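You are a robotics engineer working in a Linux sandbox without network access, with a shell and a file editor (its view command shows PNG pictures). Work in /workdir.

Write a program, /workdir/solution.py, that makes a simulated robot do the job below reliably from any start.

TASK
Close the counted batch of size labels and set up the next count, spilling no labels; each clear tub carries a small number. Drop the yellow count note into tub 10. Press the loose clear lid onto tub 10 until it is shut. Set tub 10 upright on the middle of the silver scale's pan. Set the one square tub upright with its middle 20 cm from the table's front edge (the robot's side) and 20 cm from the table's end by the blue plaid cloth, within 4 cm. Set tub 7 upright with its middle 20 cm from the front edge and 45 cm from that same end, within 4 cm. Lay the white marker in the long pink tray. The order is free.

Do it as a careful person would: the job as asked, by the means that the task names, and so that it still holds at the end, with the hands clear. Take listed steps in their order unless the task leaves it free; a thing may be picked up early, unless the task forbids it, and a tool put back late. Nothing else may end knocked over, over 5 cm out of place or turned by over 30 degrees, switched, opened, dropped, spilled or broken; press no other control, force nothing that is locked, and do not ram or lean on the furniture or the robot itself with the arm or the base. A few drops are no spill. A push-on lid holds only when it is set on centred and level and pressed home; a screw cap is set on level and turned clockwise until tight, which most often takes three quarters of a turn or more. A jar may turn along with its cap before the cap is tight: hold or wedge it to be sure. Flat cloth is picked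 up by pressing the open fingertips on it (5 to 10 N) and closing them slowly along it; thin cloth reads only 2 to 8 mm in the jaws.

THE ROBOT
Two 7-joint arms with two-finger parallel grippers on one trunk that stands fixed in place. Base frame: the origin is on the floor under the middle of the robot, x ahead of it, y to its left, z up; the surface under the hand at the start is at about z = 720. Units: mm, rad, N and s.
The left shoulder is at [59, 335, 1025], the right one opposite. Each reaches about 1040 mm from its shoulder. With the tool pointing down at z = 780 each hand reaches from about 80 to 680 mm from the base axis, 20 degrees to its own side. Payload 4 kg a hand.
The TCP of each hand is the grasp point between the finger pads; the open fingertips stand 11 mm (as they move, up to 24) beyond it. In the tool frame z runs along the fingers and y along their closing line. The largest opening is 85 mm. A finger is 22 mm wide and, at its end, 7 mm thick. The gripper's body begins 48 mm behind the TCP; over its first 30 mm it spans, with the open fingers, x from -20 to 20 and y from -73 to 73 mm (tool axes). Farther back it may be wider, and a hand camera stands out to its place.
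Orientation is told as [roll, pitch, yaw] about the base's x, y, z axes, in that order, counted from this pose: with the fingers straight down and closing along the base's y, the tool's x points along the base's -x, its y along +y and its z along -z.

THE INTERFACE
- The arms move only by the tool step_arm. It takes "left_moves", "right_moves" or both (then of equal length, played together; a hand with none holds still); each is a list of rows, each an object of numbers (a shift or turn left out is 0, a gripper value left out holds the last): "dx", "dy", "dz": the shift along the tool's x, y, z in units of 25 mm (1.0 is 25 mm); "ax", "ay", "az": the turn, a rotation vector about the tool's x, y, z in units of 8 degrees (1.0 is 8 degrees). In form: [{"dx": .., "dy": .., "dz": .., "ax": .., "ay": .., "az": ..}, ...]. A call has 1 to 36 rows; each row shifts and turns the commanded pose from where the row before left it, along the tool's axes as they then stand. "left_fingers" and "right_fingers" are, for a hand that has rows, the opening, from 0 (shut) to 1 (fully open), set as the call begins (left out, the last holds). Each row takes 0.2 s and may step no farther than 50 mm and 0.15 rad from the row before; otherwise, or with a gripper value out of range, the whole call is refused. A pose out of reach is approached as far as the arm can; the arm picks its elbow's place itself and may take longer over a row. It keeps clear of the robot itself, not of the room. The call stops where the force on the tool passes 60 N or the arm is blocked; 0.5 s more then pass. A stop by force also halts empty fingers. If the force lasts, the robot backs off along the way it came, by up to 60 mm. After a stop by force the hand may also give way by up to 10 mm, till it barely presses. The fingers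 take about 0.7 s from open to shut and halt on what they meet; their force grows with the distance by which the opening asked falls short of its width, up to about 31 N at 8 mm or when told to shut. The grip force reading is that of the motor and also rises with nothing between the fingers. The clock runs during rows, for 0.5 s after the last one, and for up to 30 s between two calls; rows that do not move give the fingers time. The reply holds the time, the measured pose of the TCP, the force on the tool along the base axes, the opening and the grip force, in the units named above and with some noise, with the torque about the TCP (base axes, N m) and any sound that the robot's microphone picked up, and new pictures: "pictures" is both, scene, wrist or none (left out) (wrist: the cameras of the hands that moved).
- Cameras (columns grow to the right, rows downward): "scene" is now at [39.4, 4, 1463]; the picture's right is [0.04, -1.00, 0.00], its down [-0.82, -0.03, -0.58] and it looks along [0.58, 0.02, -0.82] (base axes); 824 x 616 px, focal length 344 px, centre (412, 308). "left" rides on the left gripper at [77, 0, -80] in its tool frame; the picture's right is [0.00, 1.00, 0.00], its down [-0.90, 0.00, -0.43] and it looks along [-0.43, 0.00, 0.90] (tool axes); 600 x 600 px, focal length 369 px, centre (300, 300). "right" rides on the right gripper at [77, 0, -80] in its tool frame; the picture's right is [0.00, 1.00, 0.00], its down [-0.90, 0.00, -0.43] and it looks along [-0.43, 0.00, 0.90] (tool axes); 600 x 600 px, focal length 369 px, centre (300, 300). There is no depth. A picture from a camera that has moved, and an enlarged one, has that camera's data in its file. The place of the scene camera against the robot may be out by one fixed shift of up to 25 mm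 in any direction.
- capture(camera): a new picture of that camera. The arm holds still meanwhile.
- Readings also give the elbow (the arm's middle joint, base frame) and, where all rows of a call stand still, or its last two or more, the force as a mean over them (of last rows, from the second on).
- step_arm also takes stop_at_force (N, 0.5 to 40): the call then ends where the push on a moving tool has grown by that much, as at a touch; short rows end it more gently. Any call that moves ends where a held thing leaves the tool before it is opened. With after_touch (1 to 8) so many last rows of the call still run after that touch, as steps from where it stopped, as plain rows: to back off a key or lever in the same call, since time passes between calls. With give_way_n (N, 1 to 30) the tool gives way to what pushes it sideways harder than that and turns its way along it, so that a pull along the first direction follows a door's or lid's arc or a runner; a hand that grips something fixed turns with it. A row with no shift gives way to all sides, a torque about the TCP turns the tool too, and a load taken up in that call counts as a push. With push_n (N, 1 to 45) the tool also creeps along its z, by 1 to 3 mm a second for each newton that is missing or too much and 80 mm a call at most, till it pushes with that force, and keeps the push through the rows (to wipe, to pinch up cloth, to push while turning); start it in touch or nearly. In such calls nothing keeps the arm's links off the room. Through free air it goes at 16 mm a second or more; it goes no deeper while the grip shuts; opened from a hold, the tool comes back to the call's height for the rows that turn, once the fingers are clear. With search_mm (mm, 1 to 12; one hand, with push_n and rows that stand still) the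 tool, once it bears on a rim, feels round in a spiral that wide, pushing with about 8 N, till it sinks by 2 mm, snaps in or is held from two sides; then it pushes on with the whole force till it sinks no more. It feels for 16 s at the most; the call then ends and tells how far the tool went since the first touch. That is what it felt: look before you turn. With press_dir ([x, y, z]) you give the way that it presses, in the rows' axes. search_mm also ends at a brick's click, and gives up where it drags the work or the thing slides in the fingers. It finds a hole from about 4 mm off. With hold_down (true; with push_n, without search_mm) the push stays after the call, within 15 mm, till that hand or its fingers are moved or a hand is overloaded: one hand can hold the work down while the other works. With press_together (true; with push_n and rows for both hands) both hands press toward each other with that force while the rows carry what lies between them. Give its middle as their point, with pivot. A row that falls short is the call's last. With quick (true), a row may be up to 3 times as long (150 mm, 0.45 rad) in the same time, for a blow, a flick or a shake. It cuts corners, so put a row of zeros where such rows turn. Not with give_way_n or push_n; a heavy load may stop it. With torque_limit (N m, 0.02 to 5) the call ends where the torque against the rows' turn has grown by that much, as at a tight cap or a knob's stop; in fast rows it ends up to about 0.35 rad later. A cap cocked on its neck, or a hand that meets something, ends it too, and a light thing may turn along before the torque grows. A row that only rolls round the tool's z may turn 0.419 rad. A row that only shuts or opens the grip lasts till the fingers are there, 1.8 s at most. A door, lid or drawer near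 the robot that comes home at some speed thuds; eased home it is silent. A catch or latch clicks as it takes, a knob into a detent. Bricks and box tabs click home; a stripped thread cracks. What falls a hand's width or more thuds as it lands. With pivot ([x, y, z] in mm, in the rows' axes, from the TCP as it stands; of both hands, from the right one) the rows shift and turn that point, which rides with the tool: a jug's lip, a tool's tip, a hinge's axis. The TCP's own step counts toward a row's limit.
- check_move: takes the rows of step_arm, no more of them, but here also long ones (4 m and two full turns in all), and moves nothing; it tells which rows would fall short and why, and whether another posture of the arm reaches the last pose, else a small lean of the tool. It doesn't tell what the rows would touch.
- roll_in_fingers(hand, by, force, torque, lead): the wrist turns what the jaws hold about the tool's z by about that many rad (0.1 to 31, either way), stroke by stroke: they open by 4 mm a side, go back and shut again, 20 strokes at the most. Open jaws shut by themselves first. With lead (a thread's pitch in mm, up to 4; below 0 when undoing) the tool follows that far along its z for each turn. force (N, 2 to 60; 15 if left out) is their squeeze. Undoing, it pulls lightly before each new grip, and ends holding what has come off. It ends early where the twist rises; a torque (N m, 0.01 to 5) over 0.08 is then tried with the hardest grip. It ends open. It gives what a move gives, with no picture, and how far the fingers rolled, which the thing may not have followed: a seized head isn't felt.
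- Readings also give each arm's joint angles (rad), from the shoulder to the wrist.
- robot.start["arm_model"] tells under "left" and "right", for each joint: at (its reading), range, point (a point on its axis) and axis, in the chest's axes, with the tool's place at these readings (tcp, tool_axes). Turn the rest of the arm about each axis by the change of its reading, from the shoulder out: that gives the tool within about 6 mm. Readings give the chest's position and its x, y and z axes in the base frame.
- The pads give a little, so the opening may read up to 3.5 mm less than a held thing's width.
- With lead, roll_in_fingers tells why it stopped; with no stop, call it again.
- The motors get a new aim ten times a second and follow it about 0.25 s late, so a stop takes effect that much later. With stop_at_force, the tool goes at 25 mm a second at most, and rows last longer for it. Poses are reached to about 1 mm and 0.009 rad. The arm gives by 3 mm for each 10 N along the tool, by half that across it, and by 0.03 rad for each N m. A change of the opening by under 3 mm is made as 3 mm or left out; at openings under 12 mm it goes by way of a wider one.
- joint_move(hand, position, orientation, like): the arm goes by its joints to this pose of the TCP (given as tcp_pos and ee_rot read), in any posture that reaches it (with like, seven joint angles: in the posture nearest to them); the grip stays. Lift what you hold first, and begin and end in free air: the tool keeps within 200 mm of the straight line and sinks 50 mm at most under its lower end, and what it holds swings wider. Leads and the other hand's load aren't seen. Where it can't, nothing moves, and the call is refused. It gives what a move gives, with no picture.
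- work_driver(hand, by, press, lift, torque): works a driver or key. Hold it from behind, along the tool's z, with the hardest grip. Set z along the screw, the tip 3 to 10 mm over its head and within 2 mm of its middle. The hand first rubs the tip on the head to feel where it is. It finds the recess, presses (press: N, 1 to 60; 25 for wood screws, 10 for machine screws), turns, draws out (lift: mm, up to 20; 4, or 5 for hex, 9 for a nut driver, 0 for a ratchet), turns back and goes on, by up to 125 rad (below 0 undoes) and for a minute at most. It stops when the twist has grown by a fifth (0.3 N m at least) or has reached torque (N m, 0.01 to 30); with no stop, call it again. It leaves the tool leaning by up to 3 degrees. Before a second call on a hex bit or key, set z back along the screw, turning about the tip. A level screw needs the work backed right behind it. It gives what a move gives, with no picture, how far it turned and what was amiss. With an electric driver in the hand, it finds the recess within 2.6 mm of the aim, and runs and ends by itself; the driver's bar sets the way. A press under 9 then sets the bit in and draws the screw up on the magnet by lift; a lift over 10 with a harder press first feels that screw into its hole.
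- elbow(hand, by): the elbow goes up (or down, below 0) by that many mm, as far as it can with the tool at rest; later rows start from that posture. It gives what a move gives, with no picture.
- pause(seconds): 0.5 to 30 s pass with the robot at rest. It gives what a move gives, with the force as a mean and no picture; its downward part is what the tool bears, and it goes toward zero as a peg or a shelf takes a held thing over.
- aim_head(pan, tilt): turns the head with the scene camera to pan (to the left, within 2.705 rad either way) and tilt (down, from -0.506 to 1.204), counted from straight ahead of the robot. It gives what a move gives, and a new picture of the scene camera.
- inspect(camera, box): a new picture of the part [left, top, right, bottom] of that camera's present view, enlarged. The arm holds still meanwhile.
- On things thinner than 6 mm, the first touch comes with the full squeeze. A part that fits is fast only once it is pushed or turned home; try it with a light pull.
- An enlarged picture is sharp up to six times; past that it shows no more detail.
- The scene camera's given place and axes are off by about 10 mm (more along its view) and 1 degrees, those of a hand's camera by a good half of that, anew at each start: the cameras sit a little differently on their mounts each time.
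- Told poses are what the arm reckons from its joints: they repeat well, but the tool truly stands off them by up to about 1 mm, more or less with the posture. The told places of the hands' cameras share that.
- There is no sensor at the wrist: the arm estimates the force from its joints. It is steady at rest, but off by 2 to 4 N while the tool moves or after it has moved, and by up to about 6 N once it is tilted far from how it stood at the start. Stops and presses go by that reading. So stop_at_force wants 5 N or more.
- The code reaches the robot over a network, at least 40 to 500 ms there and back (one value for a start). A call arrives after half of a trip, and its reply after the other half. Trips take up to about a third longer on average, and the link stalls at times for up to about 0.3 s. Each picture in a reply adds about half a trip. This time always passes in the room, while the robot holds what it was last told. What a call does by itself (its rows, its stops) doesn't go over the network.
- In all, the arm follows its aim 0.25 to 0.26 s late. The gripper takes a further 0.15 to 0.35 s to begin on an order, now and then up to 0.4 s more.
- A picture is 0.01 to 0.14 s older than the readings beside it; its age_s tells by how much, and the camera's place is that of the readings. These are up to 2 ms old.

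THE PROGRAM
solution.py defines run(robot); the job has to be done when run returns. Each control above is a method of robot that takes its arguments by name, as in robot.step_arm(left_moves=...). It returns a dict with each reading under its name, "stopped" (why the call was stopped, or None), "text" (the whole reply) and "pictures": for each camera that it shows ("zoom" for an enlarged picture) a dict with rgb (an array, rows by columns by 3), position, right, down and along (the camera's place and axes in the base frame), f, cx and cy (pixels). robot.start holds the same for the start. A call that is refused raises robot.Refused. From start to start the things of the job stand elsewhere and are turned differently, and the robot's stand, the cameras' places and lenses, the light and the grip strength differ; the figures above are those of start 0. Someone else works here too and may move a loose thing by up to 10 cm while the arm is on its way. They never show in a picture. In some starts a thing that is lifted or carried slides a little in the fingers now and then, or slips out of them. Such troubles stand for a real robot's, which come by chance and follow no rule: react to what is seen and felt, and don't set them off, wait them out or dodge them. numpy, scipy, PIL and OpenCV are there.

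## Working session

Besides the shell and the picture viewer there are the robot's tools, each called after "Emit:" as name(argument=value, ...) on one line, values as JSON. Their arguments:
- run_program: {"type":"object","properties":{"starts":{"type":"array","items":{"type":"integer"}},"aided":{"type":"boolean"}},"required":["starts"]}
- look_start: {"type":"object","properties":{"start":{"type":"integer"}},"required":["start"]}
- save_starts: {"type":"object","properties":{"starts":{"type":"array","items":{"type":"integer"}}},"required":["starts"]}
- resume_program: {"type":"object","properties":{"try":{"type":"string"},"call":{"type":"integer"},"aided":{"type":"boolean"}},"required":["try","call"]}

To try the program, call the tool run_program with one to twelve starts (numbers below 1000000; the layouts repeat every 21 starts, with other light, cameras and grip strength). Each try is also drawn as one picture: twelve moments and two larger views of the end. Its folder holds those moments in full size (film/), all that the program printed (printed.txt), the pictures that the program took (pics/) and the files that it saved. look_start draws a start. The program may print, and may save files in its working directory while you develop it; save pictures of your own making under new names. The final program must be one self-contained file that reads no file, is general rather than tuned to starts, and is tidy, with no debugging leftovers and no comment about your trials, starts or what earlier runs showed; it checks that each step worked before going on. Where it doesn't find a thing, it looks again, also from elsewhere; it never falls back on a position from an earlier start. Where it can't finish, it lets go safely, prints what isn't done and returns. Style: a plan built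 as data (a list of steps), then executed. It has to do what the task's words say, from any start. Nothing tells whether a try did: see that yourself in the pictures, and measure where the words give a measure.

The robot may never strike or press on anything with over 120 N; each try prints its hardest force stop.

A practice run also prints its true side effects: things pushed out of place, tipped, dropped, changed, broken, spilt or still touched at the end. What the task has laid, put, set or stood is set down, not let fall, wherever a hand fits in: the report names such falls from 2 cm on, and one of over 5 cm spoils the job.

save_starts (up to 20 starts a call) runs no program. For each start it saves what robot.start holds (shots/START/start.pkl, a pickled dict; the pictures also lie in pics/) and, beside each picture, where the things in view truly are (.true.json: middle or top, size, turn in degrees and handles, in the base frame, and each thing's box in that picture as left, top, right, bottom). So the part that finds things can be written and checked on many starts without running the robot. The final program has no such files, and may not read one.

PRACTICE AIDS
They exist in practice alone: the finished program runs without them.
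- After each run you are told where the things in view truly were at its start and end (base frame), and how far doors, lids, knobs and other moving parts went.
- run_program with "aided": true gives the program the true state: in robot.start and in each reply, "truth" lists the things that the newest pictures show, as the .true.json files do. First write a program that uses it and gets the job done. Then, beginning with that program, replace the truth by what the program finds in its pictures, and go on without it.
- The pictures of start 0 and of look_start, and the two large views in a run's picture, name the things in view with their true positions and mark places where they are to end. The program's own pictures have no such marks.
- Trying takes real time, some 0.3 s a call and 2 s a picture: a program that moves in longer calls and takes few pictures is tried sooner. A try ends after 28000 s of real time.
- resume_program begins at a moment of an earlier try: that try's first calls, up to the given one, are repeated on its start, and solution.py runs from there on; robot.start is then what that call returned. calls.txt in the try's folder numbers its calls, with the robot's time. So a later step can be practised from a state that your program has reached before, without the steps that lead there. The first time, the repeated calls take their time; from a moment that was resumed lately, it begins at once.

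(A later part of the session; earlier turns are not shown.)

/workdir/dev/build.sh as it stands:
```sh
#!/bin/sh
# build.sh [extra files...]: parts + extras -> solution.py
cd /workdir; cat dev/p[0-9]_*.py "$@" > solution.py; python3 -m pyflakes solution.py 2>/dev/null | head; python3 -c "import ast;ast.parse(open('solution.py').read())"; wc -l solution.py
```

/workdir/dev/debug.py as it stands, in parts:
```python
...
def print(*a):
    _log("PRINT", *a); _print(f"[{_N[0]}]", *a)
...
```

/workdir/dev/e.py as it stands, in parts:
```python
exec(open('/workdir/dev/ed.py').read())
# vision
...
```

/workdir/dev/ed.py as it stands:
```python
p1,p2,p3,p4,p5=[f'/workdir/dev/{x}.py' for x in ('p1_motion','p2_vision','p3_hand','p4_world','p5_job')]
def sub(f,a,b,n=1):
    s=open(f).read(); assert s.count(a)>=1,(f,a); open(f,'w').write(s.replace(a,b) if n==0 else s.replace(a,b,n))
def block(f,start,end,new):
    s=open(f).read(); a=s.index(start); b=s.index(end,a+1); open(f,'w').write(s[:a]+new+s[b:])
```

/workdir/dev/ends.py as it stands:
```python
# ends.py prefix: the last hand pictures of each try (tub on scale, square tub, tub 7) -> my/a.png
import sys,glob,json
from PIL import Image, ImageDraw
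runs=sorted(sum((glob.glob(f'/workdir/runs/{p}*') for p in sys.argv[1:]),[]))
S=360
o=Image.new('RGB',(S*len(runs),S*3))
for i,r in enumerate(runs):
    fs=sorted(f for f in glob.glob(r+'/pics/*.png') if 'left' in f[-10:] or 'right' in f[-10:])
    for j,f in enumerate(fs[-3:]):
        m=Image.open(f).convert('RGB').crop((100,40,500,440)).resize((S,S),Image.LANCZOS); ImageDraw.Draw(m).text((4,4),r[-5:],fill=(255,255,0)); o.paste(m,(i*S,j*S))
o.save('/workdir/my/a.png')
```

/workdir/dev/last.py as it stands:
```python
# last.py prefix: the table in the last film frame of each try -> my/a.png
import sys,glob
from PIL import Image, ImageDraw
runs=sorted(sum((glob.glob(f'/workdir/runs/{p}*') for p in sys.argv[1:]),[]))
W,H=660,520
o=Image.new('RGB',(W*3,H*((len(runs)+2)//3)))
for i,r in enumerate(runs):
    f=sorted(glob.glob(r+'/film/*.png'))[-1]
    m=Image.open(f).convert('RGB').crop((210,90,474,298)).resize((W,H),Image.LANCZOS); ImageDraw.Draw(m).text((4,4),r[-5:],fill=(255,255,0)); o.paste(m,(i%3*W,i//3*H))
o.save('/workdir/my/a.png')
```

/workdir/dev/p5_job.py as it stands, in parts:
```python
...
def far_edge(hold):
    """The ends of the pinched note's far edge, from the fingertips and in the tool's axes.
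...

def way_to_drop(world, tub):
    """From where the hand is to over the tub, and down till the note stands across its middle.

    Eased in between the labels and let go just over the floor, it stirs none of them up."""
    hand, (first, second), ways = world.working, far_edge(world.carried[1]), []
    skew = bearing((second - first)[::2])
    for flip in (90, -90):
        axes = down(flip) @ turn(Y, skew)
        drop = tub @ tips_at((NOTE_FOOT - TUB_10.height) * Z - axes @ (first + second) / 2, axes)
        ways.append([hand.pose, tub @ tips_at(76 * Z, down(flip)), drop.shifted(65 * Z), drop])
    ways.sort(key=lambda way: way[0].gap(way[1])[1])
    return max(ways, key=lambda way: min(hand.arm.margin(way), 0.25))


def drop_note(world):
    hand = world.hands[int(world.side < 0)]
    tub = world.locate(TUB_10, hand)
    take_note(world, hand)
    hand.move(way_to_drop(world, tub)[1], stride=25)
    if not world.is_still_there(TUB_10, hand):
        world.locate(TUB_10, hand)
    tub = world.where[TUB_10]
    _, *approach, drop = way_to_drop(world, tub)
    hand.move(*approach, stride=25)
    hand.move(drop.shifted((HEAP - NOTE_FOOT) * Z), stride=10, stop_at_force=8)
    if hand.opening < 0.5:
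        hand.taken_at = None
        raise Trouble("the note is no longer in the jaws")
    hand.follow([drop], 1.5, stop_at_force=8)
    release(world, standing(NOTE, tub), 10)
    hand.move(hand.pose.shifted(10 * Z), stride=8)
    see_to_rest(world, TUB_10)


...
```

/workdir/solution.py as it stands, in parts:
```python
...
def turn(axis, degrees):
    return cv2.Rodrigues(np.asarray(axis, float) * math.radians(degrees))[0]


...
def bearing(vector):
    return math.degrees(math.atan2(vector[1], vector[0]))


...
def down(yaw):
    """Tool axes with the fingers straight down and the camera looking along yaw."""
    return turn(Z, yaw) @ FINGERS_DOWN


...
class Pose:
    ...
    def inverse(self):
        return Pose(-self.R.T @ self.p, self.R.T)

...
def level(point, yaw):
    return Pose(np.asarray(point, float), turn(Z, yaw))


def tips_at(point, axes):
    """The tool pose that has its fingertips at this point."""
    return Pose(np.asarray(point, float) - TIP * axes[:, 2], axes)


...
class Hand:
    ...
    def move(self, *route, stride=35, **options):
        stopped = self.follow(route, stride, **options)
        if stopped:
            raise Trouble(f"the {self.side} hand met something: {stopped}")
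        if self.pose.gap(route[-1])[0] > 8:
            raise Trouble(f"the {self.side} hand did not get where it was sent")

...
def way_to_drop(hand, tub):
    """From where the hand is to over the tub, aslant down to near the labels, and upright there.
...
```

```bash
cd /workdir && cat > /tmp/e2.py <<'EOF'
exec(open('/workdir/dev/ed.py').read())
sub(p5,'def way_to_drop(world, tub):','def way_to_drop(hand, hold, tub):')
sub(p5,'''    hand, (first, second), ways = world.working, far_edge(world.carried[1]), []
    skew = bearing((second - first)[::2])
''','''    first, second = far_edge(hold)
    skew, ways = bearing((second - first)[::2]), []
''')
sub(p5,'''    hand.move(way_to_drop(world, tub)[1], stride=25)
''','''    _, hold = world.carried
    hand.move(way_to_drop(hand, hold, tub)[1], stride=25)
''')
sub(p5,'way_to_drop(world, tub)','way_to_drop(hand, hold, tub)')
EOF
python3 /tmp/e2.py; sh dev/build.sh; cp solution.py dev/final_v6.py; diff dev/final_v5.py dev/final_v6.py; awk 'length>100' solution.py | head
python3 - <<'EOF'
import sys; sys.path.insert(0,'/workdir')
from solution import *
# note flat, tool pinching at 62 deg
note=level((0,0,721),7); out=Y
axes=turn(np.cross(Z,out),62)@down(180)
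pinch=tips_at((0,9,722),axes)
hold=note.inverse()@pinch
a,b=far_edge(hold); print(a,b)
skew=bearing((b-a)[::2]); ax=down(90)@turn(Y,skew); print(skew,ax@a,ax@b)
EOF
```

```text
1659 solution.py
1309a1310
> NOTE_FOOT = 8.0             # its lower edge is let go this high over the table, inside tub 10
1374,1375c1375,1376
< def way_to_drop(hand, tub):
<     """From where the hand is to over the tub, aslant down to near the labels, and upright there.
---
> def far_edge(hold):
>     """The ends of the pinched note's far edge, from the fingertips and in the tool's axes.
1377,1383c1378,1394
<     Let go like that, the note falls flat onto the labels instead of cutting in between them."""
<     ways = []
<     for end, flip in product((tub, tub @ HALF_TURN), (90, -90)):
<         drop = end @ tips_at((8, 0, -8.5), turn(Y, 39) @ down(flip))
<         inside = end @ tips_at(-15 * Z, down(flip) @ turn(Y, 22))
<         over = end @ tips_at(76 * Z, down(flip))
<         ways.append([hand.pose, over, drop.shifted(55 * Z), drop, inside])
---
>     The pinch has swung the note into the plane of the pads."""
>     sides = np.array([-0.5, 0.5]) * NOTE.length
>     x, y, z = (hold.inverse().apply(grid(sides, sides).reshape(-1, 3)) - TIP * Z).T
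>     corners = np.c_[x, 0 * y, np.sign(z) * np.hypot(y, z)]
>     return sorted(corners[np.argsort(corners[:, 2])[2:]], key=lambda corner: corner[0])
> 
> 
> def way_to_drop(hand, hold, tub):
>     """From where the hand is to over the tub, and down till the note stands across its middle.
> 
>     Eased in between the labels and let go just over the floor, it stirs none of them up."""
>     first, second = far_edge(hold)
>     skew, ways = bearing((second - first)[::2]), []
>     for flip in (90, -90):
>         axes = down(flip) @ turn(Y, skew)
>         drop = tub @ tips_at((NOTE_FOOT - TUB_10.height) * Z - axes @ (first + second) / 2, axes)
>         ways.append([hand.pose, tub @ tips_at(76 * Z, down(flip)), drop.shifted(65 * Z), drop])
1392c1403,1404
<     hand.move(way_to_drop(hand, tub)[1], stride=25)
---
>     _, hold = world.carried
>     hand.move(way_to_drop(hand, hold, tub)[1], stride=25)
1396c1408
<     _, *approach, drop, inside = way_to_drop(hand, tub)
---
>     _, *approach, drop = way_to_drop(hand, hold, tub)
1398c1410
<     hand.move(drop, stride=10, stop_at_force=8)
---
>     hand.move(drop.shifted((HEAP - NOTE_FOOT) * Z), stride=10, stop_at_force=8)
1402,1403c1414,1416
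<     release(world, standing(NOTE, tub), 18)
<     hand.move(inside, stride=10)
---
>     hand.follow([drop], 1.5, stop_at_force=8)
>     release(world, standing(NOTE, tub), 10)
>     hand.move(hand.pose.shifted(10 * Z), stride=8)
1406a1420,1427
> def shows_yellow(hand, tub):
>     """Looks aslant along the tub, since a note that stands on edge hardly shows from above."""
>     along = tub.R[:, 0] * np.sign(tub.R[:, 0] @ (tub.p - hand.shoulder))
>     hand.travel(hand.vantage(tub.p, CLOSE, ray=turn(np.cross(along, Z), 20) @ -Z, slants=(0, 8)))
>     labels = tub.apply(grid(np.arange(-70, 70), np.arange(-45, 45), -35))
>     return np.sum(hand.look().sample(yellow, labels) > NOTE_YELLOW) > 60
> 
> 
1412,1413c1433
<         floor = tub.apply(grid(np.arange(-70, 70), np.arange(-45, 45), -35))
<         if np.sum(world.last_view.sample(yellow, floor) > NOTE_YELLOW) < 60:
---
>         if not shows_yellow(world.working, tub):
[-20.02556659   0.          34.64599108] [25.63155639  0.         29.04278767]
-6.996555223510292 [ 1.47549503e-15  2.40966624e+01 -3.19486913e+01] [-1.34117182e-15 -2.19029981e+01 -3.19486913e+01]
```

```bash
cd /workdir && cat > /tmp/e3.py <<'EOF'
exec(open('/workdir/dev/ed.py').read())
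sub(p5,"20) @ -Z, slants=(0, 8)))","20) @ -Z))")
EOF
python3 /tmp/e3.py; sh dev/build.sh; cp solution.py dev/final_v6.py
```

```text
1659 solution.py
```

Emit:
run_program(starts=[147000,147001,147003,147007,147011,147019])

```text
start 147000: the program ran to its end; ended at 620 s after 307 calls; force stops 0; side effects: none; picture: runs/114_start147000/film.png
truly, at the start (base frame, mm): count note middle [490.0, 260.0, 721.0], its own corners [[461.0, 273.0, 722.0], [476.0, 232.0, 722.0], [519.0, 247.0, 720.0], [504.0, 288.0, 720.0]], 100% lying open; number 10 tub middle [490.0, 40.0, 749.0], turned -90.0 degrees; kitchen scale pan top [438.0, -300.0, 738.0], turned -90.0 degrees; marker pen middle [684.0, 8.0, 727.0], turned -37.0 degrees; pen tray top [575.0, -299.0, 724.0], turned 92.0 degrees; number 7 tub middle [778.0, -84.0, 742.0], turned -101.0 degrees; square number 8 tub middle [699.0, 207.0, 756.0], turned -90.0 degrees; tub lid middle [450.0, -120.0, 723.0], turned -90.0 degrees; kitchen scale middle [420.0, -300.0, 729.0], turned -90.0 degrees; kitchen scale tare button middle [334.0, -355.0, 739.0], slid to -0.0 (shut 0.0, open 2.0); long pink tray middle [575.0, -299.0, 725.0], turned 92.0 degrees; xxxl size label middle [642.0, 182.0, 728.0], its own corners [[648.0, 194.0, 730.0], [636.0, 194.0, 725.0], [635.0, 170.0, 726.0], [648.0, 170.0, 733.0]], 100% lying open; xxxl size label middle [648.0, 174.0, 729.0], its own corners [[644.0, 187.0, 727.0], [657.0, 185.0, 731.0], [653.0, 161.0, 731.0], [640.0, 163.0, 728.0]], 100% lying open; xxxl size label middle [650.0, 214.0, 729.0], its own corners [[659.0, 224.0, 730.0], [645.0, 227.0, 729.0], [641.0, 203.0, 728.0], [654.0, 201.0, 730.0]], 100% lying open; tape tag middle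 [633.0, -40.0, 721.0], turned -72.0 degrees; xxl size label middle [651.0, 198.0, 727.0], its own corners [[653.0, 184.0, 726.0], [640.0, 190.0, 725.0], [649.0, 212.0, 728.0], [662.0, 206.0, 728.0]], 100% lying open
truly, at the end (base frame, mm): count note middle [459.0, -303.0, 743.0], its own corners [[482.0, -325.0, 742.0], [438.0, -327.0, 742.0], [436.0, -281.0, 742.0], [480.0, -279.0, 742.0]], 100% lying open; number 10 tub middle [439.0, -301.0, 767.0], turned -90.0 degrees; marker pen middle [575.0, -298.0, 731.0], turned 2.0 degrees; pen tray top [575.0, -299.0, 724.0], turned 92.0 degrees; number 7 tub middle [481.0, 49.0, 742.0], turned -101.0 degrees; work table top [665.0, -350.0, 720.0], turned -90.0 degrees; square number 8 tub middle [483.0, 299.0, 756.0], turned -90.0 degrees; tub lid middle [439.0, -301.0, 795.0], turned -90.0 degrees; kitchen scale tare button middle [334.0, -355.0, 739.0], slid to -0.0 (shut 0.0, open 2.0); xxxl size label middle [464.0, 354.0, 729.0], its own corners [[452.0, 360.0, 729.0], [453.0, 346.0, 730.0], [477.0, 347.0, 728.0], [476.0, 361.0, 727.0]], 100% lying open; xxxl size label middle [447.0, 349.0, 728.0], its own corners [[437.0, 358.0, 727.0], [433.0, 345.0, 728.0], [457.0, 340.0, 729.0], [460.0, 353.0, 728.0]], 100% lying open; xxxl size label middle [460.0, 340.0, 730.0], its own corners [[474.0, 339.0, 730.0], [466.0, 327.0, 729.0], [446.0, 340.0, 731.0], [454.0, 352.0, 732.0]], 100% lying open; xxxl size label middle [484.0, 349.0, 730.0], its own corners [[494.0, 358.0, 729.0], [481.0, 361.0, 725.0], [473.0, 340.0, 731.0], [486.0, 336.0, 734.0]], 100% lying open; xxxl size label middle [430.0, 335.0, 727.0], its own corners [[436.0, 348.0, 725.0], [422.0, 346.0, 725.0], [425.0, 323.0, 727.0], [439.0, 325.0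, 728.0]], 100% lying open; xxxl size label middle [452.0, 341.0, 726.0], its own corners [[440.0, 348.0, 726.0], [439.0, 334.0, 726.0], [463.0, 334.0, 726.0], [464.0, 348.0, 726.0]], 100% lying open; xxxl size label middle [496.0, 353.0, 729.0], its own corners [[506.0, 363.0, 727.0], [509.0, 350.0, 732.0], [486.0, 343.0, 731.0], [483.0, 356.0, 726.0]], 100% lying open
truly, parts that move: kitchen scale tare button slides from 0 (shut) to 2 (open) mm: -0 at the start, -0 to -0 on the way, -0 at the end
All steps are done.

start 147001: the program ran to its end; ended at 810 s after 386 calls; force stops 0; side effects: none; picture: runs/114_start147001/film.png
truly, at the start (base frame, mm): count note middle [540.0, 310.0, 721.0], its own corners [[511.0, 323.0, 722.0], [526.0, 282.0, 722.0], [569.0, 297.0, 720.0], [554.0, 338.0, 720.0]], 100% lying open; number 10 tub middle [482.0, 89.0, 749.0], turned 14.0 degrees; kitchen scale pan top [488.0, -250.0, 738.0], turned -90.0 degrees; marker pen middle [734.0, 58.0, 727.0], turned -37.0 degrees; pen tray top [625.0, -185.0, 724.0], turned -90.0 degrees; number 7 tub middle [828.0, -34.0, 742.0], turned -101.0 degrees; square number 8 tub middle [750.0, 256.0, 756.0], turned -90.0 degrees; kitchen scale middle [470.0, -250.0, 729.0], turned -90.0 degrees; kitchen scale tare button middle [384.0, -305.0, 739.0], slid to -0.0 (shut 0.0, open 2.0); xxxl size label middle [692.0, 232.0, 728.0], its own corners [[699.0, 244.0, 730.0], [686.0, 243.0, 725.0], [685.0, 220.0, 726.0], [698.0, 220.0, 733.0]], 100% lying open; tub lid middle [500.0, -70.0, 723.0], turned -90.0 degrees; xxxl size label middle [698.0, 224.0, 729.0], its own corners [[694.0, 237.0, 727.0], [707.0, 235.0, 731.0], [703.0, 211.0, 731.0],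 [690.0, 213.0, 728.0]], 100% lying open; xxxl size label middle [700.0, 264.0, 729.0], its own corners [[709.0, 274.0, 730.0], [695.0, 277.0, 729.0], [691.0, 253.0, 728.0], [704.0, 251.0, 730.0]], 100% lying open; xxxl size label middle [699.0, 226.0, 728.0], its own corners [[709.0, 217.0, 730.0], [712.0, 231.0, 730.0], [690.0, 235.0, 725.0], [687.0, 222.0, 725.0]], 100% lying open; xxl size label middle [701.0, 248.0, 727.0], its own corners [[703.0, 234.0, 726.0], [690.0, 240.0, 725.0], [699.0, 262.0, 728.0], [712.0, 256.0, 728.0]], 100% lying open; xxxl size label middle [707.0, 258.0, 731.0], its own corners [[699.0, 247.0, 732.0], [693.0, 259.0, 732.0], [715.0, 269.0, 730.0], [721.0, 256.0, 730.0]], 100% lying open
truly, at the end (base frame, mm): count note middle [501.0, -249.0, 743.0], its own corners [[477.0, -228.0, 744.0], [478.0, -272.0, 744.0], [524.0, -270.0, 742.0], [523.0, -226.0, 742.0]], 100% lying open; number 10 tub middle [486.0, -251.0, 767.0], turned 1.0 degrees; kitchen scale pan top [488.0, -250.0, 738.0], turned -90.0 degrees; marker pen middle [629.0, -190.0, 731.0], turned 179.0 degrees; pen tray top [627.0, -185.0, 724.0], turned -90.0 degrees; number 7 tub middle [531.0, 99.0, 742.0], turned -101.0 degrees; square number 8 tub middle [533.0, 350.0, 756.0], turned -90.0 degrees; xxxl size label middle [497.0, 399.0, 728.0], its own corners [[487.0, 408.0, 726.0], [484.0, 395.0, 728.0], [508.0, 390.0, 729.0], [510.0, 404.0, 728.0]], 100% lying open; xxxl size label middle [481.0, 386.0, 727.0], its own corners [[486.0, 399.0, 725.0], [472.0, 397.0, 725.0], [476.0, 373.0, 727.0], [490.0, 376.0, 728.0]], 100% lying open; xxxl size label middle [515.0, 404.0, 729.0], its own corners [[502.0, 410.0, 729.0], [503.0, 397.0, 730.0], [527.0, 398.0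, 728.0], [526.0, 412.0, 727.0]], 100% lying open; xxxl size label middle [488.0, 380.0, 730.0], its own corners [[491.0, 367.0, 731.0], [501.0, 376.0, 732.0], [485.0, 393.0, 728.0], [475.0, 384.0, 728.0]], 100% lying open; xxxl size label middle [501.0, 395.0, 727.0], its own corners [[513.0, 389.0, 728.0], [502.0, 381.0, 727.0], [489.0, 401.0, 726.0], [501.0, 409.0, 726.0]], 100% lying open; xxxl size label middle [511.0, 390.0, 730.0], its own corners [[525.0, 389.0, 730.0], [516.0, 378.0, 729.0], [497.0, 391.0, 731.0], [505.0, 403.0, 732.0]], 100% lying open; xxxl size label middle [502.0, 391.0, 726.0], its own corners [[490.0, 398.0, 726.0], [490.0, 384.0, 726.0], [514.0, 384.0, 726.0], [514.0, 398.0, 726.0]], 100% lying open; xxxl size label middle [484.0, 376.0, 726.0], its own corners [[495.0, 368.0, 726.0], [483.0, 362.0, 728.0], [472.0, 384.0, 725.0], [485.0, 390.0, 726.0]], 100% lying open; xxxl size label middle [497.0, 377.0, 729.0], its own corners [[506.0, 367.0, 729.0], [510.0, 380.0, 730.0], [487.0, 387.0, 728.0], [483.0, 374.0, 729.0]], 100% lying open
truly, parts that move: kitchen scale tare button slides from 0 (shut) to 2 (open) mm: -0 at the start, -0 to -0 on the way, -0 at the end
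lay the marker in the tray: what the right hand held has left its fingers
lay the marker in the tray: what the right hand held has left its fingers
press the lid onto tub 10: what the right hand held has left its fingers
All steps are done.

start 147003: the program ran to its end; ended at 679 s after 317 calls; force stops 0; side effects: none; picture: runs/114_start147003/film.png
truly, at the start (base frame, mm): count note middle [490.0, 310.0, 721.0], its own corners [[461.0, 323.0, 722.0], [476.0, 282.0, 722.0], [519.0, 297.0, 720.0], [504.0, 338.0, 720.0]], 100% lying open; number 10 tub middle [378.0, 97.0, 749.0], turned -96.0 degrees; kitchen scale pan top [438.0, -250.0, 738.0], turned -90.0 degrees; marker pen middle [684.0, 58.0, 727.0], turned -37.0 degrees; pen tray top [575.0, -185.0, 724.0], turned -90.0 degrees; number 7 tub middle [778.0, -34.0, 742.0], turned -101.0 degrees; square number 8 tub middle [700.0, 256.0, 756.0], turned -90.0 degrees; long pink tray middle [575.0, -185.0, 725.0], turned -90.0 degrees; tub lid middle [450.0, -70.0, 723.0], turned -90.0 degrees; kitchen scale middle [420.0, -250.0, 729.0], turned -90.0 degrees; count slip middle [576.0, -3.0, 724.0], its own corners [[565.0, 5.0, 725.0], [570.0, -16.0, 725.0], [588.0, -12.0, 725.0], [583.0, 10.0, 725.0]], 100% lying open; tape tag middle [633.0, 10.0, 721.0], turned -72.0 degrees; filled mailing bag middle [670.0, -363.0, 765.0]; kitchen scale tare button middle [334.0, -305.0, 739.0], slid to -0.0 (shut 0.0, open 2.0); eraser middle [704.0, 12.0, 723.0], turned -57.0 degrees; stray blank label middle [702.0, 42.0, 721.0], its own corners [[690.0, 35.0, 721.0], [702.0, 28.0, 721.0], [714.0, 50.0, 721.0], [701.0, 56.0, 721.0]], 100% lying open
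truly, at the end (base frame, mm): count note middle [482.0, -272.0, 752.0], its own corners [[459.0, -250.0, 746.0], [503.0, -250.0, 742.0], [504.0, -293.0, 757.0], [460.0, -294.0, 760.0]], 100% lying open; number 10 tub middle [438.0, -253.0, 767.0], turned -90.0 degrees; kitchen scale pan top [438.0, -250.0, 738.0], turned -90.0 degrees; marker pen middle [574.0, -189.0, 731.0], turned 1.0 degrees; pen tray top [573.0, -185.0, 724.0], turned -90.0 degrees; number 7 tub middle [482.0, 100.0, 742.0], turned -101.0 degrees; square number 8 tub middle [484.0, 349.0, 756.0], turned -90.0 degrees; xxxl size label middle [448.0, 399.0, 728.0], its own corners [[438.0, 408.0, 726.0], [435.0, 394.0, 728.0], [458.0, 389.0, 729.0], [461.0, 403.0, 728.0]], 100% lying open; xxxl size label middle [466.0, 403.0, 729.0], its own corners [[453.0, 410.0, 729.0], [454.0, 396.0, 730.0], [478.0, 397.0, 729.0], [477.0, 411.0, 727.0]], 100% lying open; xxxl size label middle [462.0, 389.0, 730.0], its own corners [[475.0, 388.0, 730.0], [467.0, 377.0, 729.0], [448.0, 390.0, 731.0], [456.0, 402.0, 732.0]], 100% lying open; xxxl size label middle [431.0, 385.0, 727.0], its own corners [[436.0, 398.0, 725.0], [423.0, 396.0, 725.0], [426.0, 373.0, 727.0], [440.0, 375.0, 728.0]], 100% lying open; xxxl size label middle [438.0, 379.0, 730.0], its own corners [[442.0, 366.0, 731.0], [452.0, 376.0, 732.0], [435.0, 393.0, 728.0], [425.0, 383.0, 728.0]], 100% lying open; xxxl size label middle [486.0, 398.0, 730.0], its own corners [[495.0, 408.0, 728.0], [482.0, 410.0, 725.0], [477.0, 387.0, 731.0], [490.0, 386.0, 735.0]], 100% lying open; xxxl size label middle [452.0, 391.0, 726.0], its own corners [[441.0, 398.0, 726.0], [440.0, 384.0, 726.0], [464.0, 383.0, 726.0], [464.0, 397.0, 726.0]], 100%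 lying open; xxxl size label middle [472.0, 392.0, 727.0], its own corners [[468.0, 379.0, 728.0], [481.0, 382.0, 727.0], [476.0, 405.0, 727.0], [462.0, 402.0, 728.0]], 100% lying open; xxxl size label middle [447.0, 376.0, 729.0], its own corners [[457.0, 366.0, 729.0], [461.0, 379.0, 730.0], [438.0, 387.0, 728.0], [434.0, 373.0, 729.0]], 100% lying open
truly, parts that move: kitchen scale tare button slides from 0 (shut) to 2 (open) mm: -0 at the start, -0 to -0 on the way, -0 at the end
All steps are done.

start 147007: the program ran to its end; ended at 674 s after 329 calls; force stops 0; side effects: none; picture: runs/114_start147007/film.png
truly, at the start (base frame, mm): count note middle [490.0, 310.0, 721.0], its own corners [[461.0, 323.0, 722.0], [476.0, 282.0, 722.0], [519.0, 297.0, 720.0], [504.0, 338.0, 720.0]], 100% lying open; number 10 tub middle [380.0, 99.0, 749.0], turned -123.0 degrees; kitchen scale pan top [438.0, -250.0, 738.0], turned -90.0 degrees; marker pen middle [684.0, 58.0, 727.0], turned -37.0 degrees; pen tray top [575.0, -185.0, 724.0], turned -90.0 degrees; number 7 tub middle [778.0, -34.0, 742.0], turned -101.0 degrees; square number 8 tub middle [700.0, 256.0, 756.0], turned -90.0 degrees; long pink tray middle [575.0, -185.0, 725.0], turned -90.0 degrees; tub lid middle [450.0, -70.0, 723.0], turned -90.0 degrees; count slip middle [576.0, -3.0, 724.0], its own corners [[565.0, 5.0, 725.0], [570.0, -16.0, 725.0], [588.0, -12.0, 725.0], [583.0, 10.0, 725.0]], 100% lying open; kitchen scale middle [420.0, -250.0, 729.0], turned -90.0 degrees; tape tag middle [633.0, 10.0, 721.0], turned -72.0 degrees; filled mailing bag middle [670.0, -363.0, 765.0]; eraser middle [704.0, 12.0, 723.0], turned -57.0 degrees; kitchen scale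 tare button middle [334.0, -305.0, 739.0], slid to -0.0 (shut 0.0, open 2.0); stray blank label middle [702.0, 42.0, 721.0], its own corners [[690.0, 35.0, 721.0], [702.0, 28.0, 721.0], [714.0, 50.0, 721.0], [701.0, 56.0, 721.0]], 100% lying open
truly, at the end (base frame, mm): number 10 tub middle [438.0, -252.0, 767.0], turned -90.0 degrees; kitchen scale pan top [438.0, -250.0, 738.0], turned -90.0 degrees; marker pen middle [576.0, -191.0, 731.0], turned 0.0 degrees; pen tray top [573.0, -185.0, 724.0], turned -90.0 degrees; number 7 tub middle [483.0, 101.0, 742.0], turned -101.0 degrees; square number 8 tub middle [483.0, 349.0, 756.0], turned -90.0 degrees; xxxl size label middle [447.0, 399.0, 728.0], its own corners [[437.0, 408.0, 726.0], [434.0, 394.0, 728.0], [458.0, 390.0, 729.0], [461.0, 403.0, 728.0]], 100% lying open; xxxl size label middle [465.0, 403.0, 729.0], its own corners [[453.0, 410.0, 729.0], [453.0, 396.0, 730.0], [477.0, 397.0, 728.0], [477.0, 411.0, 727.0]], 100% lying open; xxxl size label middle [461.0, 390.0, 730.0], its own corners [[475.0, 389.0, 730.0], [466.0, 377.0, 729.0], [447.0, 391.0, 731.0], [455.0, 402.0, 732.0]], 100% lying open; xxxl size label middle [431.0, 386.0, 727.0], its own corners [[436.0, 399.0, 725.0], [422.0, 396.0, 725.0], [426.0, 373.0, 727.0], [440.0, 375.0, 728.0]], 100% lying open; xxxl size label middle [438.0, 380.0, 730.0], its own corners [[442.0, 367.0, 731.0], [451.0, 377.0, 732.0], [434.0, 393.0, 728.0], [424.0, 383.0, 728.0]], 100% lying open; xxxl size label middle [485.0, 399.0, 730.0], its own corners [[495.0, 408.0, 728.0], [482.0, 411.0, 725.0], [475.0, 389.0, 731.0], [488.0, 386.0, 735.0]], 100% lying open; xxxl size label middle [452.0, 391.0, 726.0], its own corners [[440.0, 398.0, 726.0],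 [440.0, 384.0, 726.0], [464.0, 383.0, 726.0], [464.0, 397.0, 726.0]], 100% lying open; xxxl size label middle [471.0, 392.0, 727.0], its own corners [[467.0, 379.0, 728.0], [481.0, 382.0, 727.0], [475.0, 405.0, 727.0], [462.0, 402.0, 728.0]], 100% lying open; xxxl size label middle [447.0, 376.0, 729.0], its own corners [[456.0, 366.0, 729.0], [460.0, 380.0, 730.0], [437.0, 387.0, 728.0], [433.0, 373.0, 729.0]], 100% lying open; xxxl size label middle [497.0, 403.0, 729.0], its own corners [[507.0, 413.0, 726.0], [511.0, 401.0, 733.0], [488.0, 393.0, 732.0], [484.0, 405.0, 726.0]], 100% lying open
truly, parts that move: kitchen scale tare button slides from 0 (shut) to 2 (open) mm: -0 at the start, -0 to -0 on the way, -0 at the end
set the square tub in its place: the square tub is no longer where it was
All steps are done.

start 147011: the program ran to its end; ended at 551 s after 304 calls; force stops 0; side effects: none; picture: runs/114_start147011/film.png
truly, at the start (base frame, mm): count note middle [540.0, 260.0, 721.0], its own corners [[511.0, 273.0, 722.0], [526.0, 232.0, 722.0], [569.0, 247.0, 720.0], [554.0, 288.0, 720.0]], 100% lying open; number 10 tub middle [482.0, 59.0, 749.0], turned -152.0 degrees; kitchen scale pan top [488.0, -300.0, 738.0], turned -90.0 degrees; marker pen middle [734.0, 8.0, 727.0], turned -37.0 degrees; pen tray top [625.0, -235.0, 724.0], turned -90.0 degrees; number 7 tub middle [828.0, -84.0, 742.0], turned -101.0 degrees; square number 8 tub middle [750.0, 206.0, 756.0], turned -90.0 degrees; tub lid middle [500.0, -120.0, 723.0], turned -90.0 degrees; kitchen scale middle [470.0, -300.0, 729.0], turned -90.0 degrees; long pink tray middle [625.0, -235.0, 725.0], turned -90.0 degrees; count slip middle [626.0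, -53.0, 724.0], its own corners [[615.0, -45.0, 725.0], [620.0, -66.0, 725.0], [638.0, -62.0, 725.0], [633.0, -40.0, 725.0]], 100% lying open; kitchen scale tare button middle [384.0, -355.0, 739.0], slid to -0.0 (shut 0.0, open 2.0); tape tag middle [683.0, -40.0, 721.0], turned -72.0 degrees; xxxl size label middle [692.0, 182.0, 728.0], its own corners [[698.0, 194.0, 730.0], [686.0, 193.0, 725.0], [685.0, 170.0, 726.0], [698.0, 170.0, 733.0]], 100% lying open; xxxl size label middle [700.0, 214.0, 729.0], its own corners [[709.0, 224.0, 730.0], [695.0, 227.0, 729.0], [691.0, 203.0, 728.0], [704.0, 201.0, 730.0]], 100% lying open; xxxl size label middle [697.0, 243.0, 727.0], its own corners [[703.0, 256.0, 725.0], [689.0, 254.0, 725.0], [692.0, 230.0, 727.0], [706.0, 232.0, 728.0]], 100% lying open
truly, at the end (base frame, mm): count note middle [489.0, -317.0, 743.0], its own corners [[466.0, -338.0, 742.0], [467.0, -294.0, 742.0], [513.0, -296.0, 744.0], [512.0, -340.0, 742.0]], 100% lying open; number 10 tub middle [487.0, -301.0, 767.0], turned 180.0 degrees; kitchen scale pan top [488.0, -300.0, 738.0], turned -90.0 degrees; marker pen middle [622.0, -236.0, 731.0], turned 1.0 degrees; pen tray top [621.0, -235.0, 724.0], turned -90.0 degrees; number 7 tub middle [531.0, 51.0, 742.0], turned -101.0 degrees; square number 8 tub middle [531.0, 299.0, 756.0], turned -90.0 degrees; tub lid middle [487.0, -301.0, 795.0], turned 180.0 degrees; kitchen scale tare button middle [384.0, -355.0, 739.0], slid to -0.0 (shut 0.0, open 2.0); xxxl size label middle [496.0, 349.0, 728.0], its own corners [[485.0, 358.0, 726.0], [482.0, 345.0, 727.0], [506.0, 340.0, 729.0], [509.0, 353.0, 728.0]], 100% lying open; xxxl size label middle [514.0, 354.0, 729.0], its own corners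 [[501.0, 360.0, 729.0], [502.0, 346.0, 730.0], [526.0, 347.0, 728.0], [525.0, 361.0, 727.0]], 100% lying open; xxxl size label middle [479.0, 336.0, 727.0], its own corners [[484.0, 349.0, 725.0], [471.0, 347.0, 725.0], [474.0, 323.0, 727.0], [488.0, 325.0, 728.0]], 100% lying open; xxxl size label middle [500.0, 345.0, 727.0], its own corners [[512.0, 338.0, 728.0], [500.0, 331.0, 727.0], [487.0, 351.0, 726.0], [499.0, 359.0, 726.0]], 100% lying open; xxxl size label middle [486.0, 330.0, 730.0], its own corners [[489.0, 317.0, 731.0], [499.0, 327.0, 732.0], [482.0, 343.0, 728.0], [472.0, 333.0, 728.0]], 100% lying open; xxxl size label middle [509.0, 340.0, 730.0], its own corners [[523.0, 339.0, 730.0], [515.0, 327.0, 729.0], [495.0, 341.0, 731.0], [503.0, 353.0, 732.0]], 100% lying open; xxxl size label middle [500.0, 341.0, 726.0], its own corners [[488.0, 348.0, 726.0], [488.0, 334.0, 726.0], [512.0, 334.0, 726.0], [512.0, 348.0, 726.0]], 100% lying open
truly, parts that move: kitchen scale tare button slides from 0 (shut) to 2 (open) mm: -0 at the start, -0 to -0 on the way, -0 at the end
All steps are done.

start 147019: the program ran to its end; ended at 642 s after 310 calls; force stops 0; side effects: none; picture: runs/114_start147019/film.png
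truly, at the start (base frame, mm): count note middle [540.0, 310.0, 721.0], its own corners [[511.0, 323.0, 722.0], [526.0, 282.0, 722.0], [569.0, 297.0, 720.0], [554.0, 338.0, 720.0]], 100% lying open; number 10 tub middle [465.0, 86.0, 749.0], turned -118.0 degrees; kitchen scale pan top [488.0, -250.0, 738.0], turned -90.0 degrees; marker pen middle [734.0, 58.0, 727.0], turned -37.0 degrees; pen tray top [626.0, -185.0, 724.0], turned -90.0 degrees; number 7 tub middle [828.0, -34.0, 742.0], turned -101.0 degrees; square number 8 tub middle [749.0, 257.0, 756.0], turned -90.0 degrees; tub lid middle [500.0, -70.0, 723.0], turned -90.0 degrees; long pink tray middle [626.0, -185.0, 725.0], turned -90.0 degrees; count slip middle [627.0, -3.0, 724.0], its own corners [[615.0, 5.0, 725.0], [620.0, -16.0, 725.0], [638.0, -11.0, 725.0], [633.0, 10.0, 725.0]], 100% lying open; kitchen scale middle [470.0, -250.0, 729.0], turned -90.0 degrees; tape tag middle [683.0, 10.0, 721.0], turned -72.0 degrees; kitchen scale tare button middle [384.0, -305.0, 739.0], slid to -0.0 (shut 0.0, open 2.0); eraser middle [754.0, 12.0, 723.0], turned -57.0 degrees; stray blank label middle [752.0, 42.0, 721.0], its own corners [[740.0, 35.0, 721.0], [752.0, 28.0, 721.0], [764.0, 50.0, 721.0], [751.0, 56.0, 721.0]], 100% lying open; xxxl size label middle [692.0, 232.0, 728.0], its own corners [[698.0, 244.0, 730.0], [686.0, 244.0, 725.0], [685.0, 220.0, 726.0], [698.0, 220.0, 733.0]], 100% lying open
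truly, at the end (base frame, mm): number 10 tub middle [489.0, -253.0, 767.0], turned -89.0 degrees; kitchen scale pan top [488.0, -250.0, 738.0], turned -90.0 degrees; marker pen middle [624.0, -188.0, 731.0], turned 1.0 degrees; pen tray top [622.0, -185.0, 724.0], turned -89.0 degrees; number 7 tub middle [531.0, 99.0, 742.0], turned -101.0 degrees; square number 8 tub middle [534.0, 348.0, 756.0], turned -90.0 degrees; xxxl size label middle [497.0, 398.0, 728.0], its own corners [[487.0, 407.0, 726.0], [484.0, 394.0, 728.0], [507.0, 389.0, 729.0], [510.0, 403.0, 728.0]], 100% lying open; xxxl size label middle [480.0, 385.0, 726.0], its own corners [[485.0, 398.0, 725.0], [471.0, 396.0, 725.0], [476.0, 372.0, 727.0], [489.0, 375.0, 728.0]], 100% lying open; xxxl size label middle [515.0, 403.0, 729.0], its own corners [[502.0, 409.0, 729.0], [503.0, 395.0, 730.0], [527.0, 397.0, 728.0], [526.0, 411.0, 727.0]], 100% lying open; xxxl size label middle [487.0, 379.0, 730.0], its own corners [[490.0, 366.0, 731.0], [500.0, 376.0, 732.0], [483.0, 393.0, 728.0], [473.0, 383.0, 728.0]], 100% lying open; xxxl size label middle [510.0, 389.0, 730.0], its own corners [[524.0, 388.0, 730.0], [516.0, 376.0, 729.0], [496.0, 390.0, 731.0], [505.0, 401.0, 732.0]], 100% lying open; xxxl size label middle [502.0, 390.0, 726.0], its own corners [[490.0, 397.0, 726.0], [490.0, 383.0, 726.0], [514.0, 383.0, 726.0], [514.0, 397.0, 726.0]], 100% lying open; xxxl size label middle [483.0, 375.0, 726.0], its own corners [[495.0, 367.0, 726.0], [482.0, 361.0, 728.0], [472.0, 382.0, 725.0], [485.0, 388.0, 725.0]], 100% lying open; xxxl size label middle [496.0, 376.0, 729.0], its own corners [[506.0, 366.0, 729.0], [510.0, 379.0, 730.0], [487.0, 386.0, 728.0], [483.0, 373.0, 729.0]], 100%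 lying open; xxxl size label middle [500.0, 374.0, 728.0], its own corners [[487.0, 368.0, 729.0], [498.0, 360.0, 729.0], [512.0, 380.0, 728.0], [501.0, 388.0, 729.0]], 100% lying open; xxxl size label middle [533.0, 399.0, 730.0], its own corners [[545.0, 407.0, 729.0], [532.0, 413.0, 726.0], [522.0, 392.0, 730.0], [534.0, 386.0, 734.0]], 100% lying open
truly, parts that move: kitchen scale tare button slides from 0 (shut) to 2 (open) mm: -0 at the start, -0 to -0 on the way, -0 at the end
All steps are done.
```

```bash
cd /workdir; cat dev/loose.py | head -40; python3 dev/ends.py 114; cp my/a.png my/ends114.png; python3 dev/last.py 114; cp my/a.png my/last114.png; python3 dev/loose.py 114; cp my/a.png my/loose114.png; python3 -c "
from PIL import Image
for n in ('ends','last','loose'): print(Image.open(f'/workdir/my/{n}114.png').size)"
```

```text
# loose.py prefix...: dark label-sized blobs lying on bare wood, by table position and first picture
import sys,glob,json,cv2,numpy as np
from multiprocessing import Pool
def scan(run):
    hits=[]
    for f in sorted(glob.glob(run+'/pics/*.png')):
        if 'zoom' in f or 'scene' in f: continue
        im=cv2.imread(f).astype('f4'); b,g,r=cv2.split(im); j=json.load(open(f[:-4]+'.json'))
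        warm=(r-b)/(r+b+20); dark=((warm<0.12)&(r<135)).astype('u1'); wood=((warm>0.2)|(r>140)|(g>r+15))
        n,lab,st,ce=cv2.connectedComponentsWithStats(dark)
        for k in range(1,n):
            if not 60<st[k,4]<4000: continue
            x,y,w,h=st[k,:4]
            if x<3 or y<3 or x+w>597 or y+h>597: continue
            d=np.array(j['along'])+(ce[k,0]-300)/j['f']*np.array(j['right'])+(ce[k,1]-300)/j['f']*np.array(j['down'])
            if d[2]>-0.4: continue
            t=(721-j['position'][2])/d[2]; p=np.array(j['position'])+t*d
            area=st[k,4]*(t/j['f'])**2/abs(d[2])
            if not 130<area<480: continue
            s=np.s_[max(y-8,0):y+h+8,max(x-8,0):x+w+8]; m=(lab[s]==k).astype('u1')
            ring=(cv2.dilate(m,np.ones((11,11),'u1'))-cv2.dilate(m,np.ones((5,5),'u1')))>0
            if ((warm[s]>0.2)&(g[s]>b[s]+8))[ring].mean()<0.6 or wood[s][ring].mean()<0.8 or (b[s]>g[s]+5)[ring].mean()>0.1: continue
            core=cv2.erode(m,np.ones((3,3),'u1'))>0
            if core.sum()<10 or g[s][core].std()>6 or p[0]<270: continue
            if st[k,4]/max(cv2.contourArea(cv2.convexHull(cv2.findNonZero(m))),1)<0.85: continue
            hits.append((int(f.split('/')[-1][:3]),p[:2],f,ce[k]))
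    cl=[]
    for h in hits:
        for c in cl:
            if np.linalg.norm(c[0][1]-h[1])<22: c.append(h); break
        else: cl.append([h])
    return run,[c for c in cl if c[0][0]>55]
if __name__=='__main__':
    runs=sorted(r for p in sys.argv[1:] for r in glob.glob(f'/workdir/runs/{p}*') if len(glob.glob(r+'/pics/*.png'))>50)
    tiles=[]
    for run,cl in Pool(4).map(scan,runs):
        for c in cl:
            n,p,f,ce=c[0]
            t=cv2.getRectSubPix(cv2.imread(f),(200,200),tuple(map(float,ce))); cv2.putText(t,f'{run[14:17]} {run[23:]} {n} x{len(c)}',(2,12),0,.45,(0,255,255),1); cv2.putText(t,str(p.round()),(2,195),0,.45,(0,255,255),1); tiles.append(t)
    print(len(runs),'runs',len(tiles),'blobs')
6 runs 2 blobs
(2160, 1080)
(1980, 1040)
(2000, 200)
```

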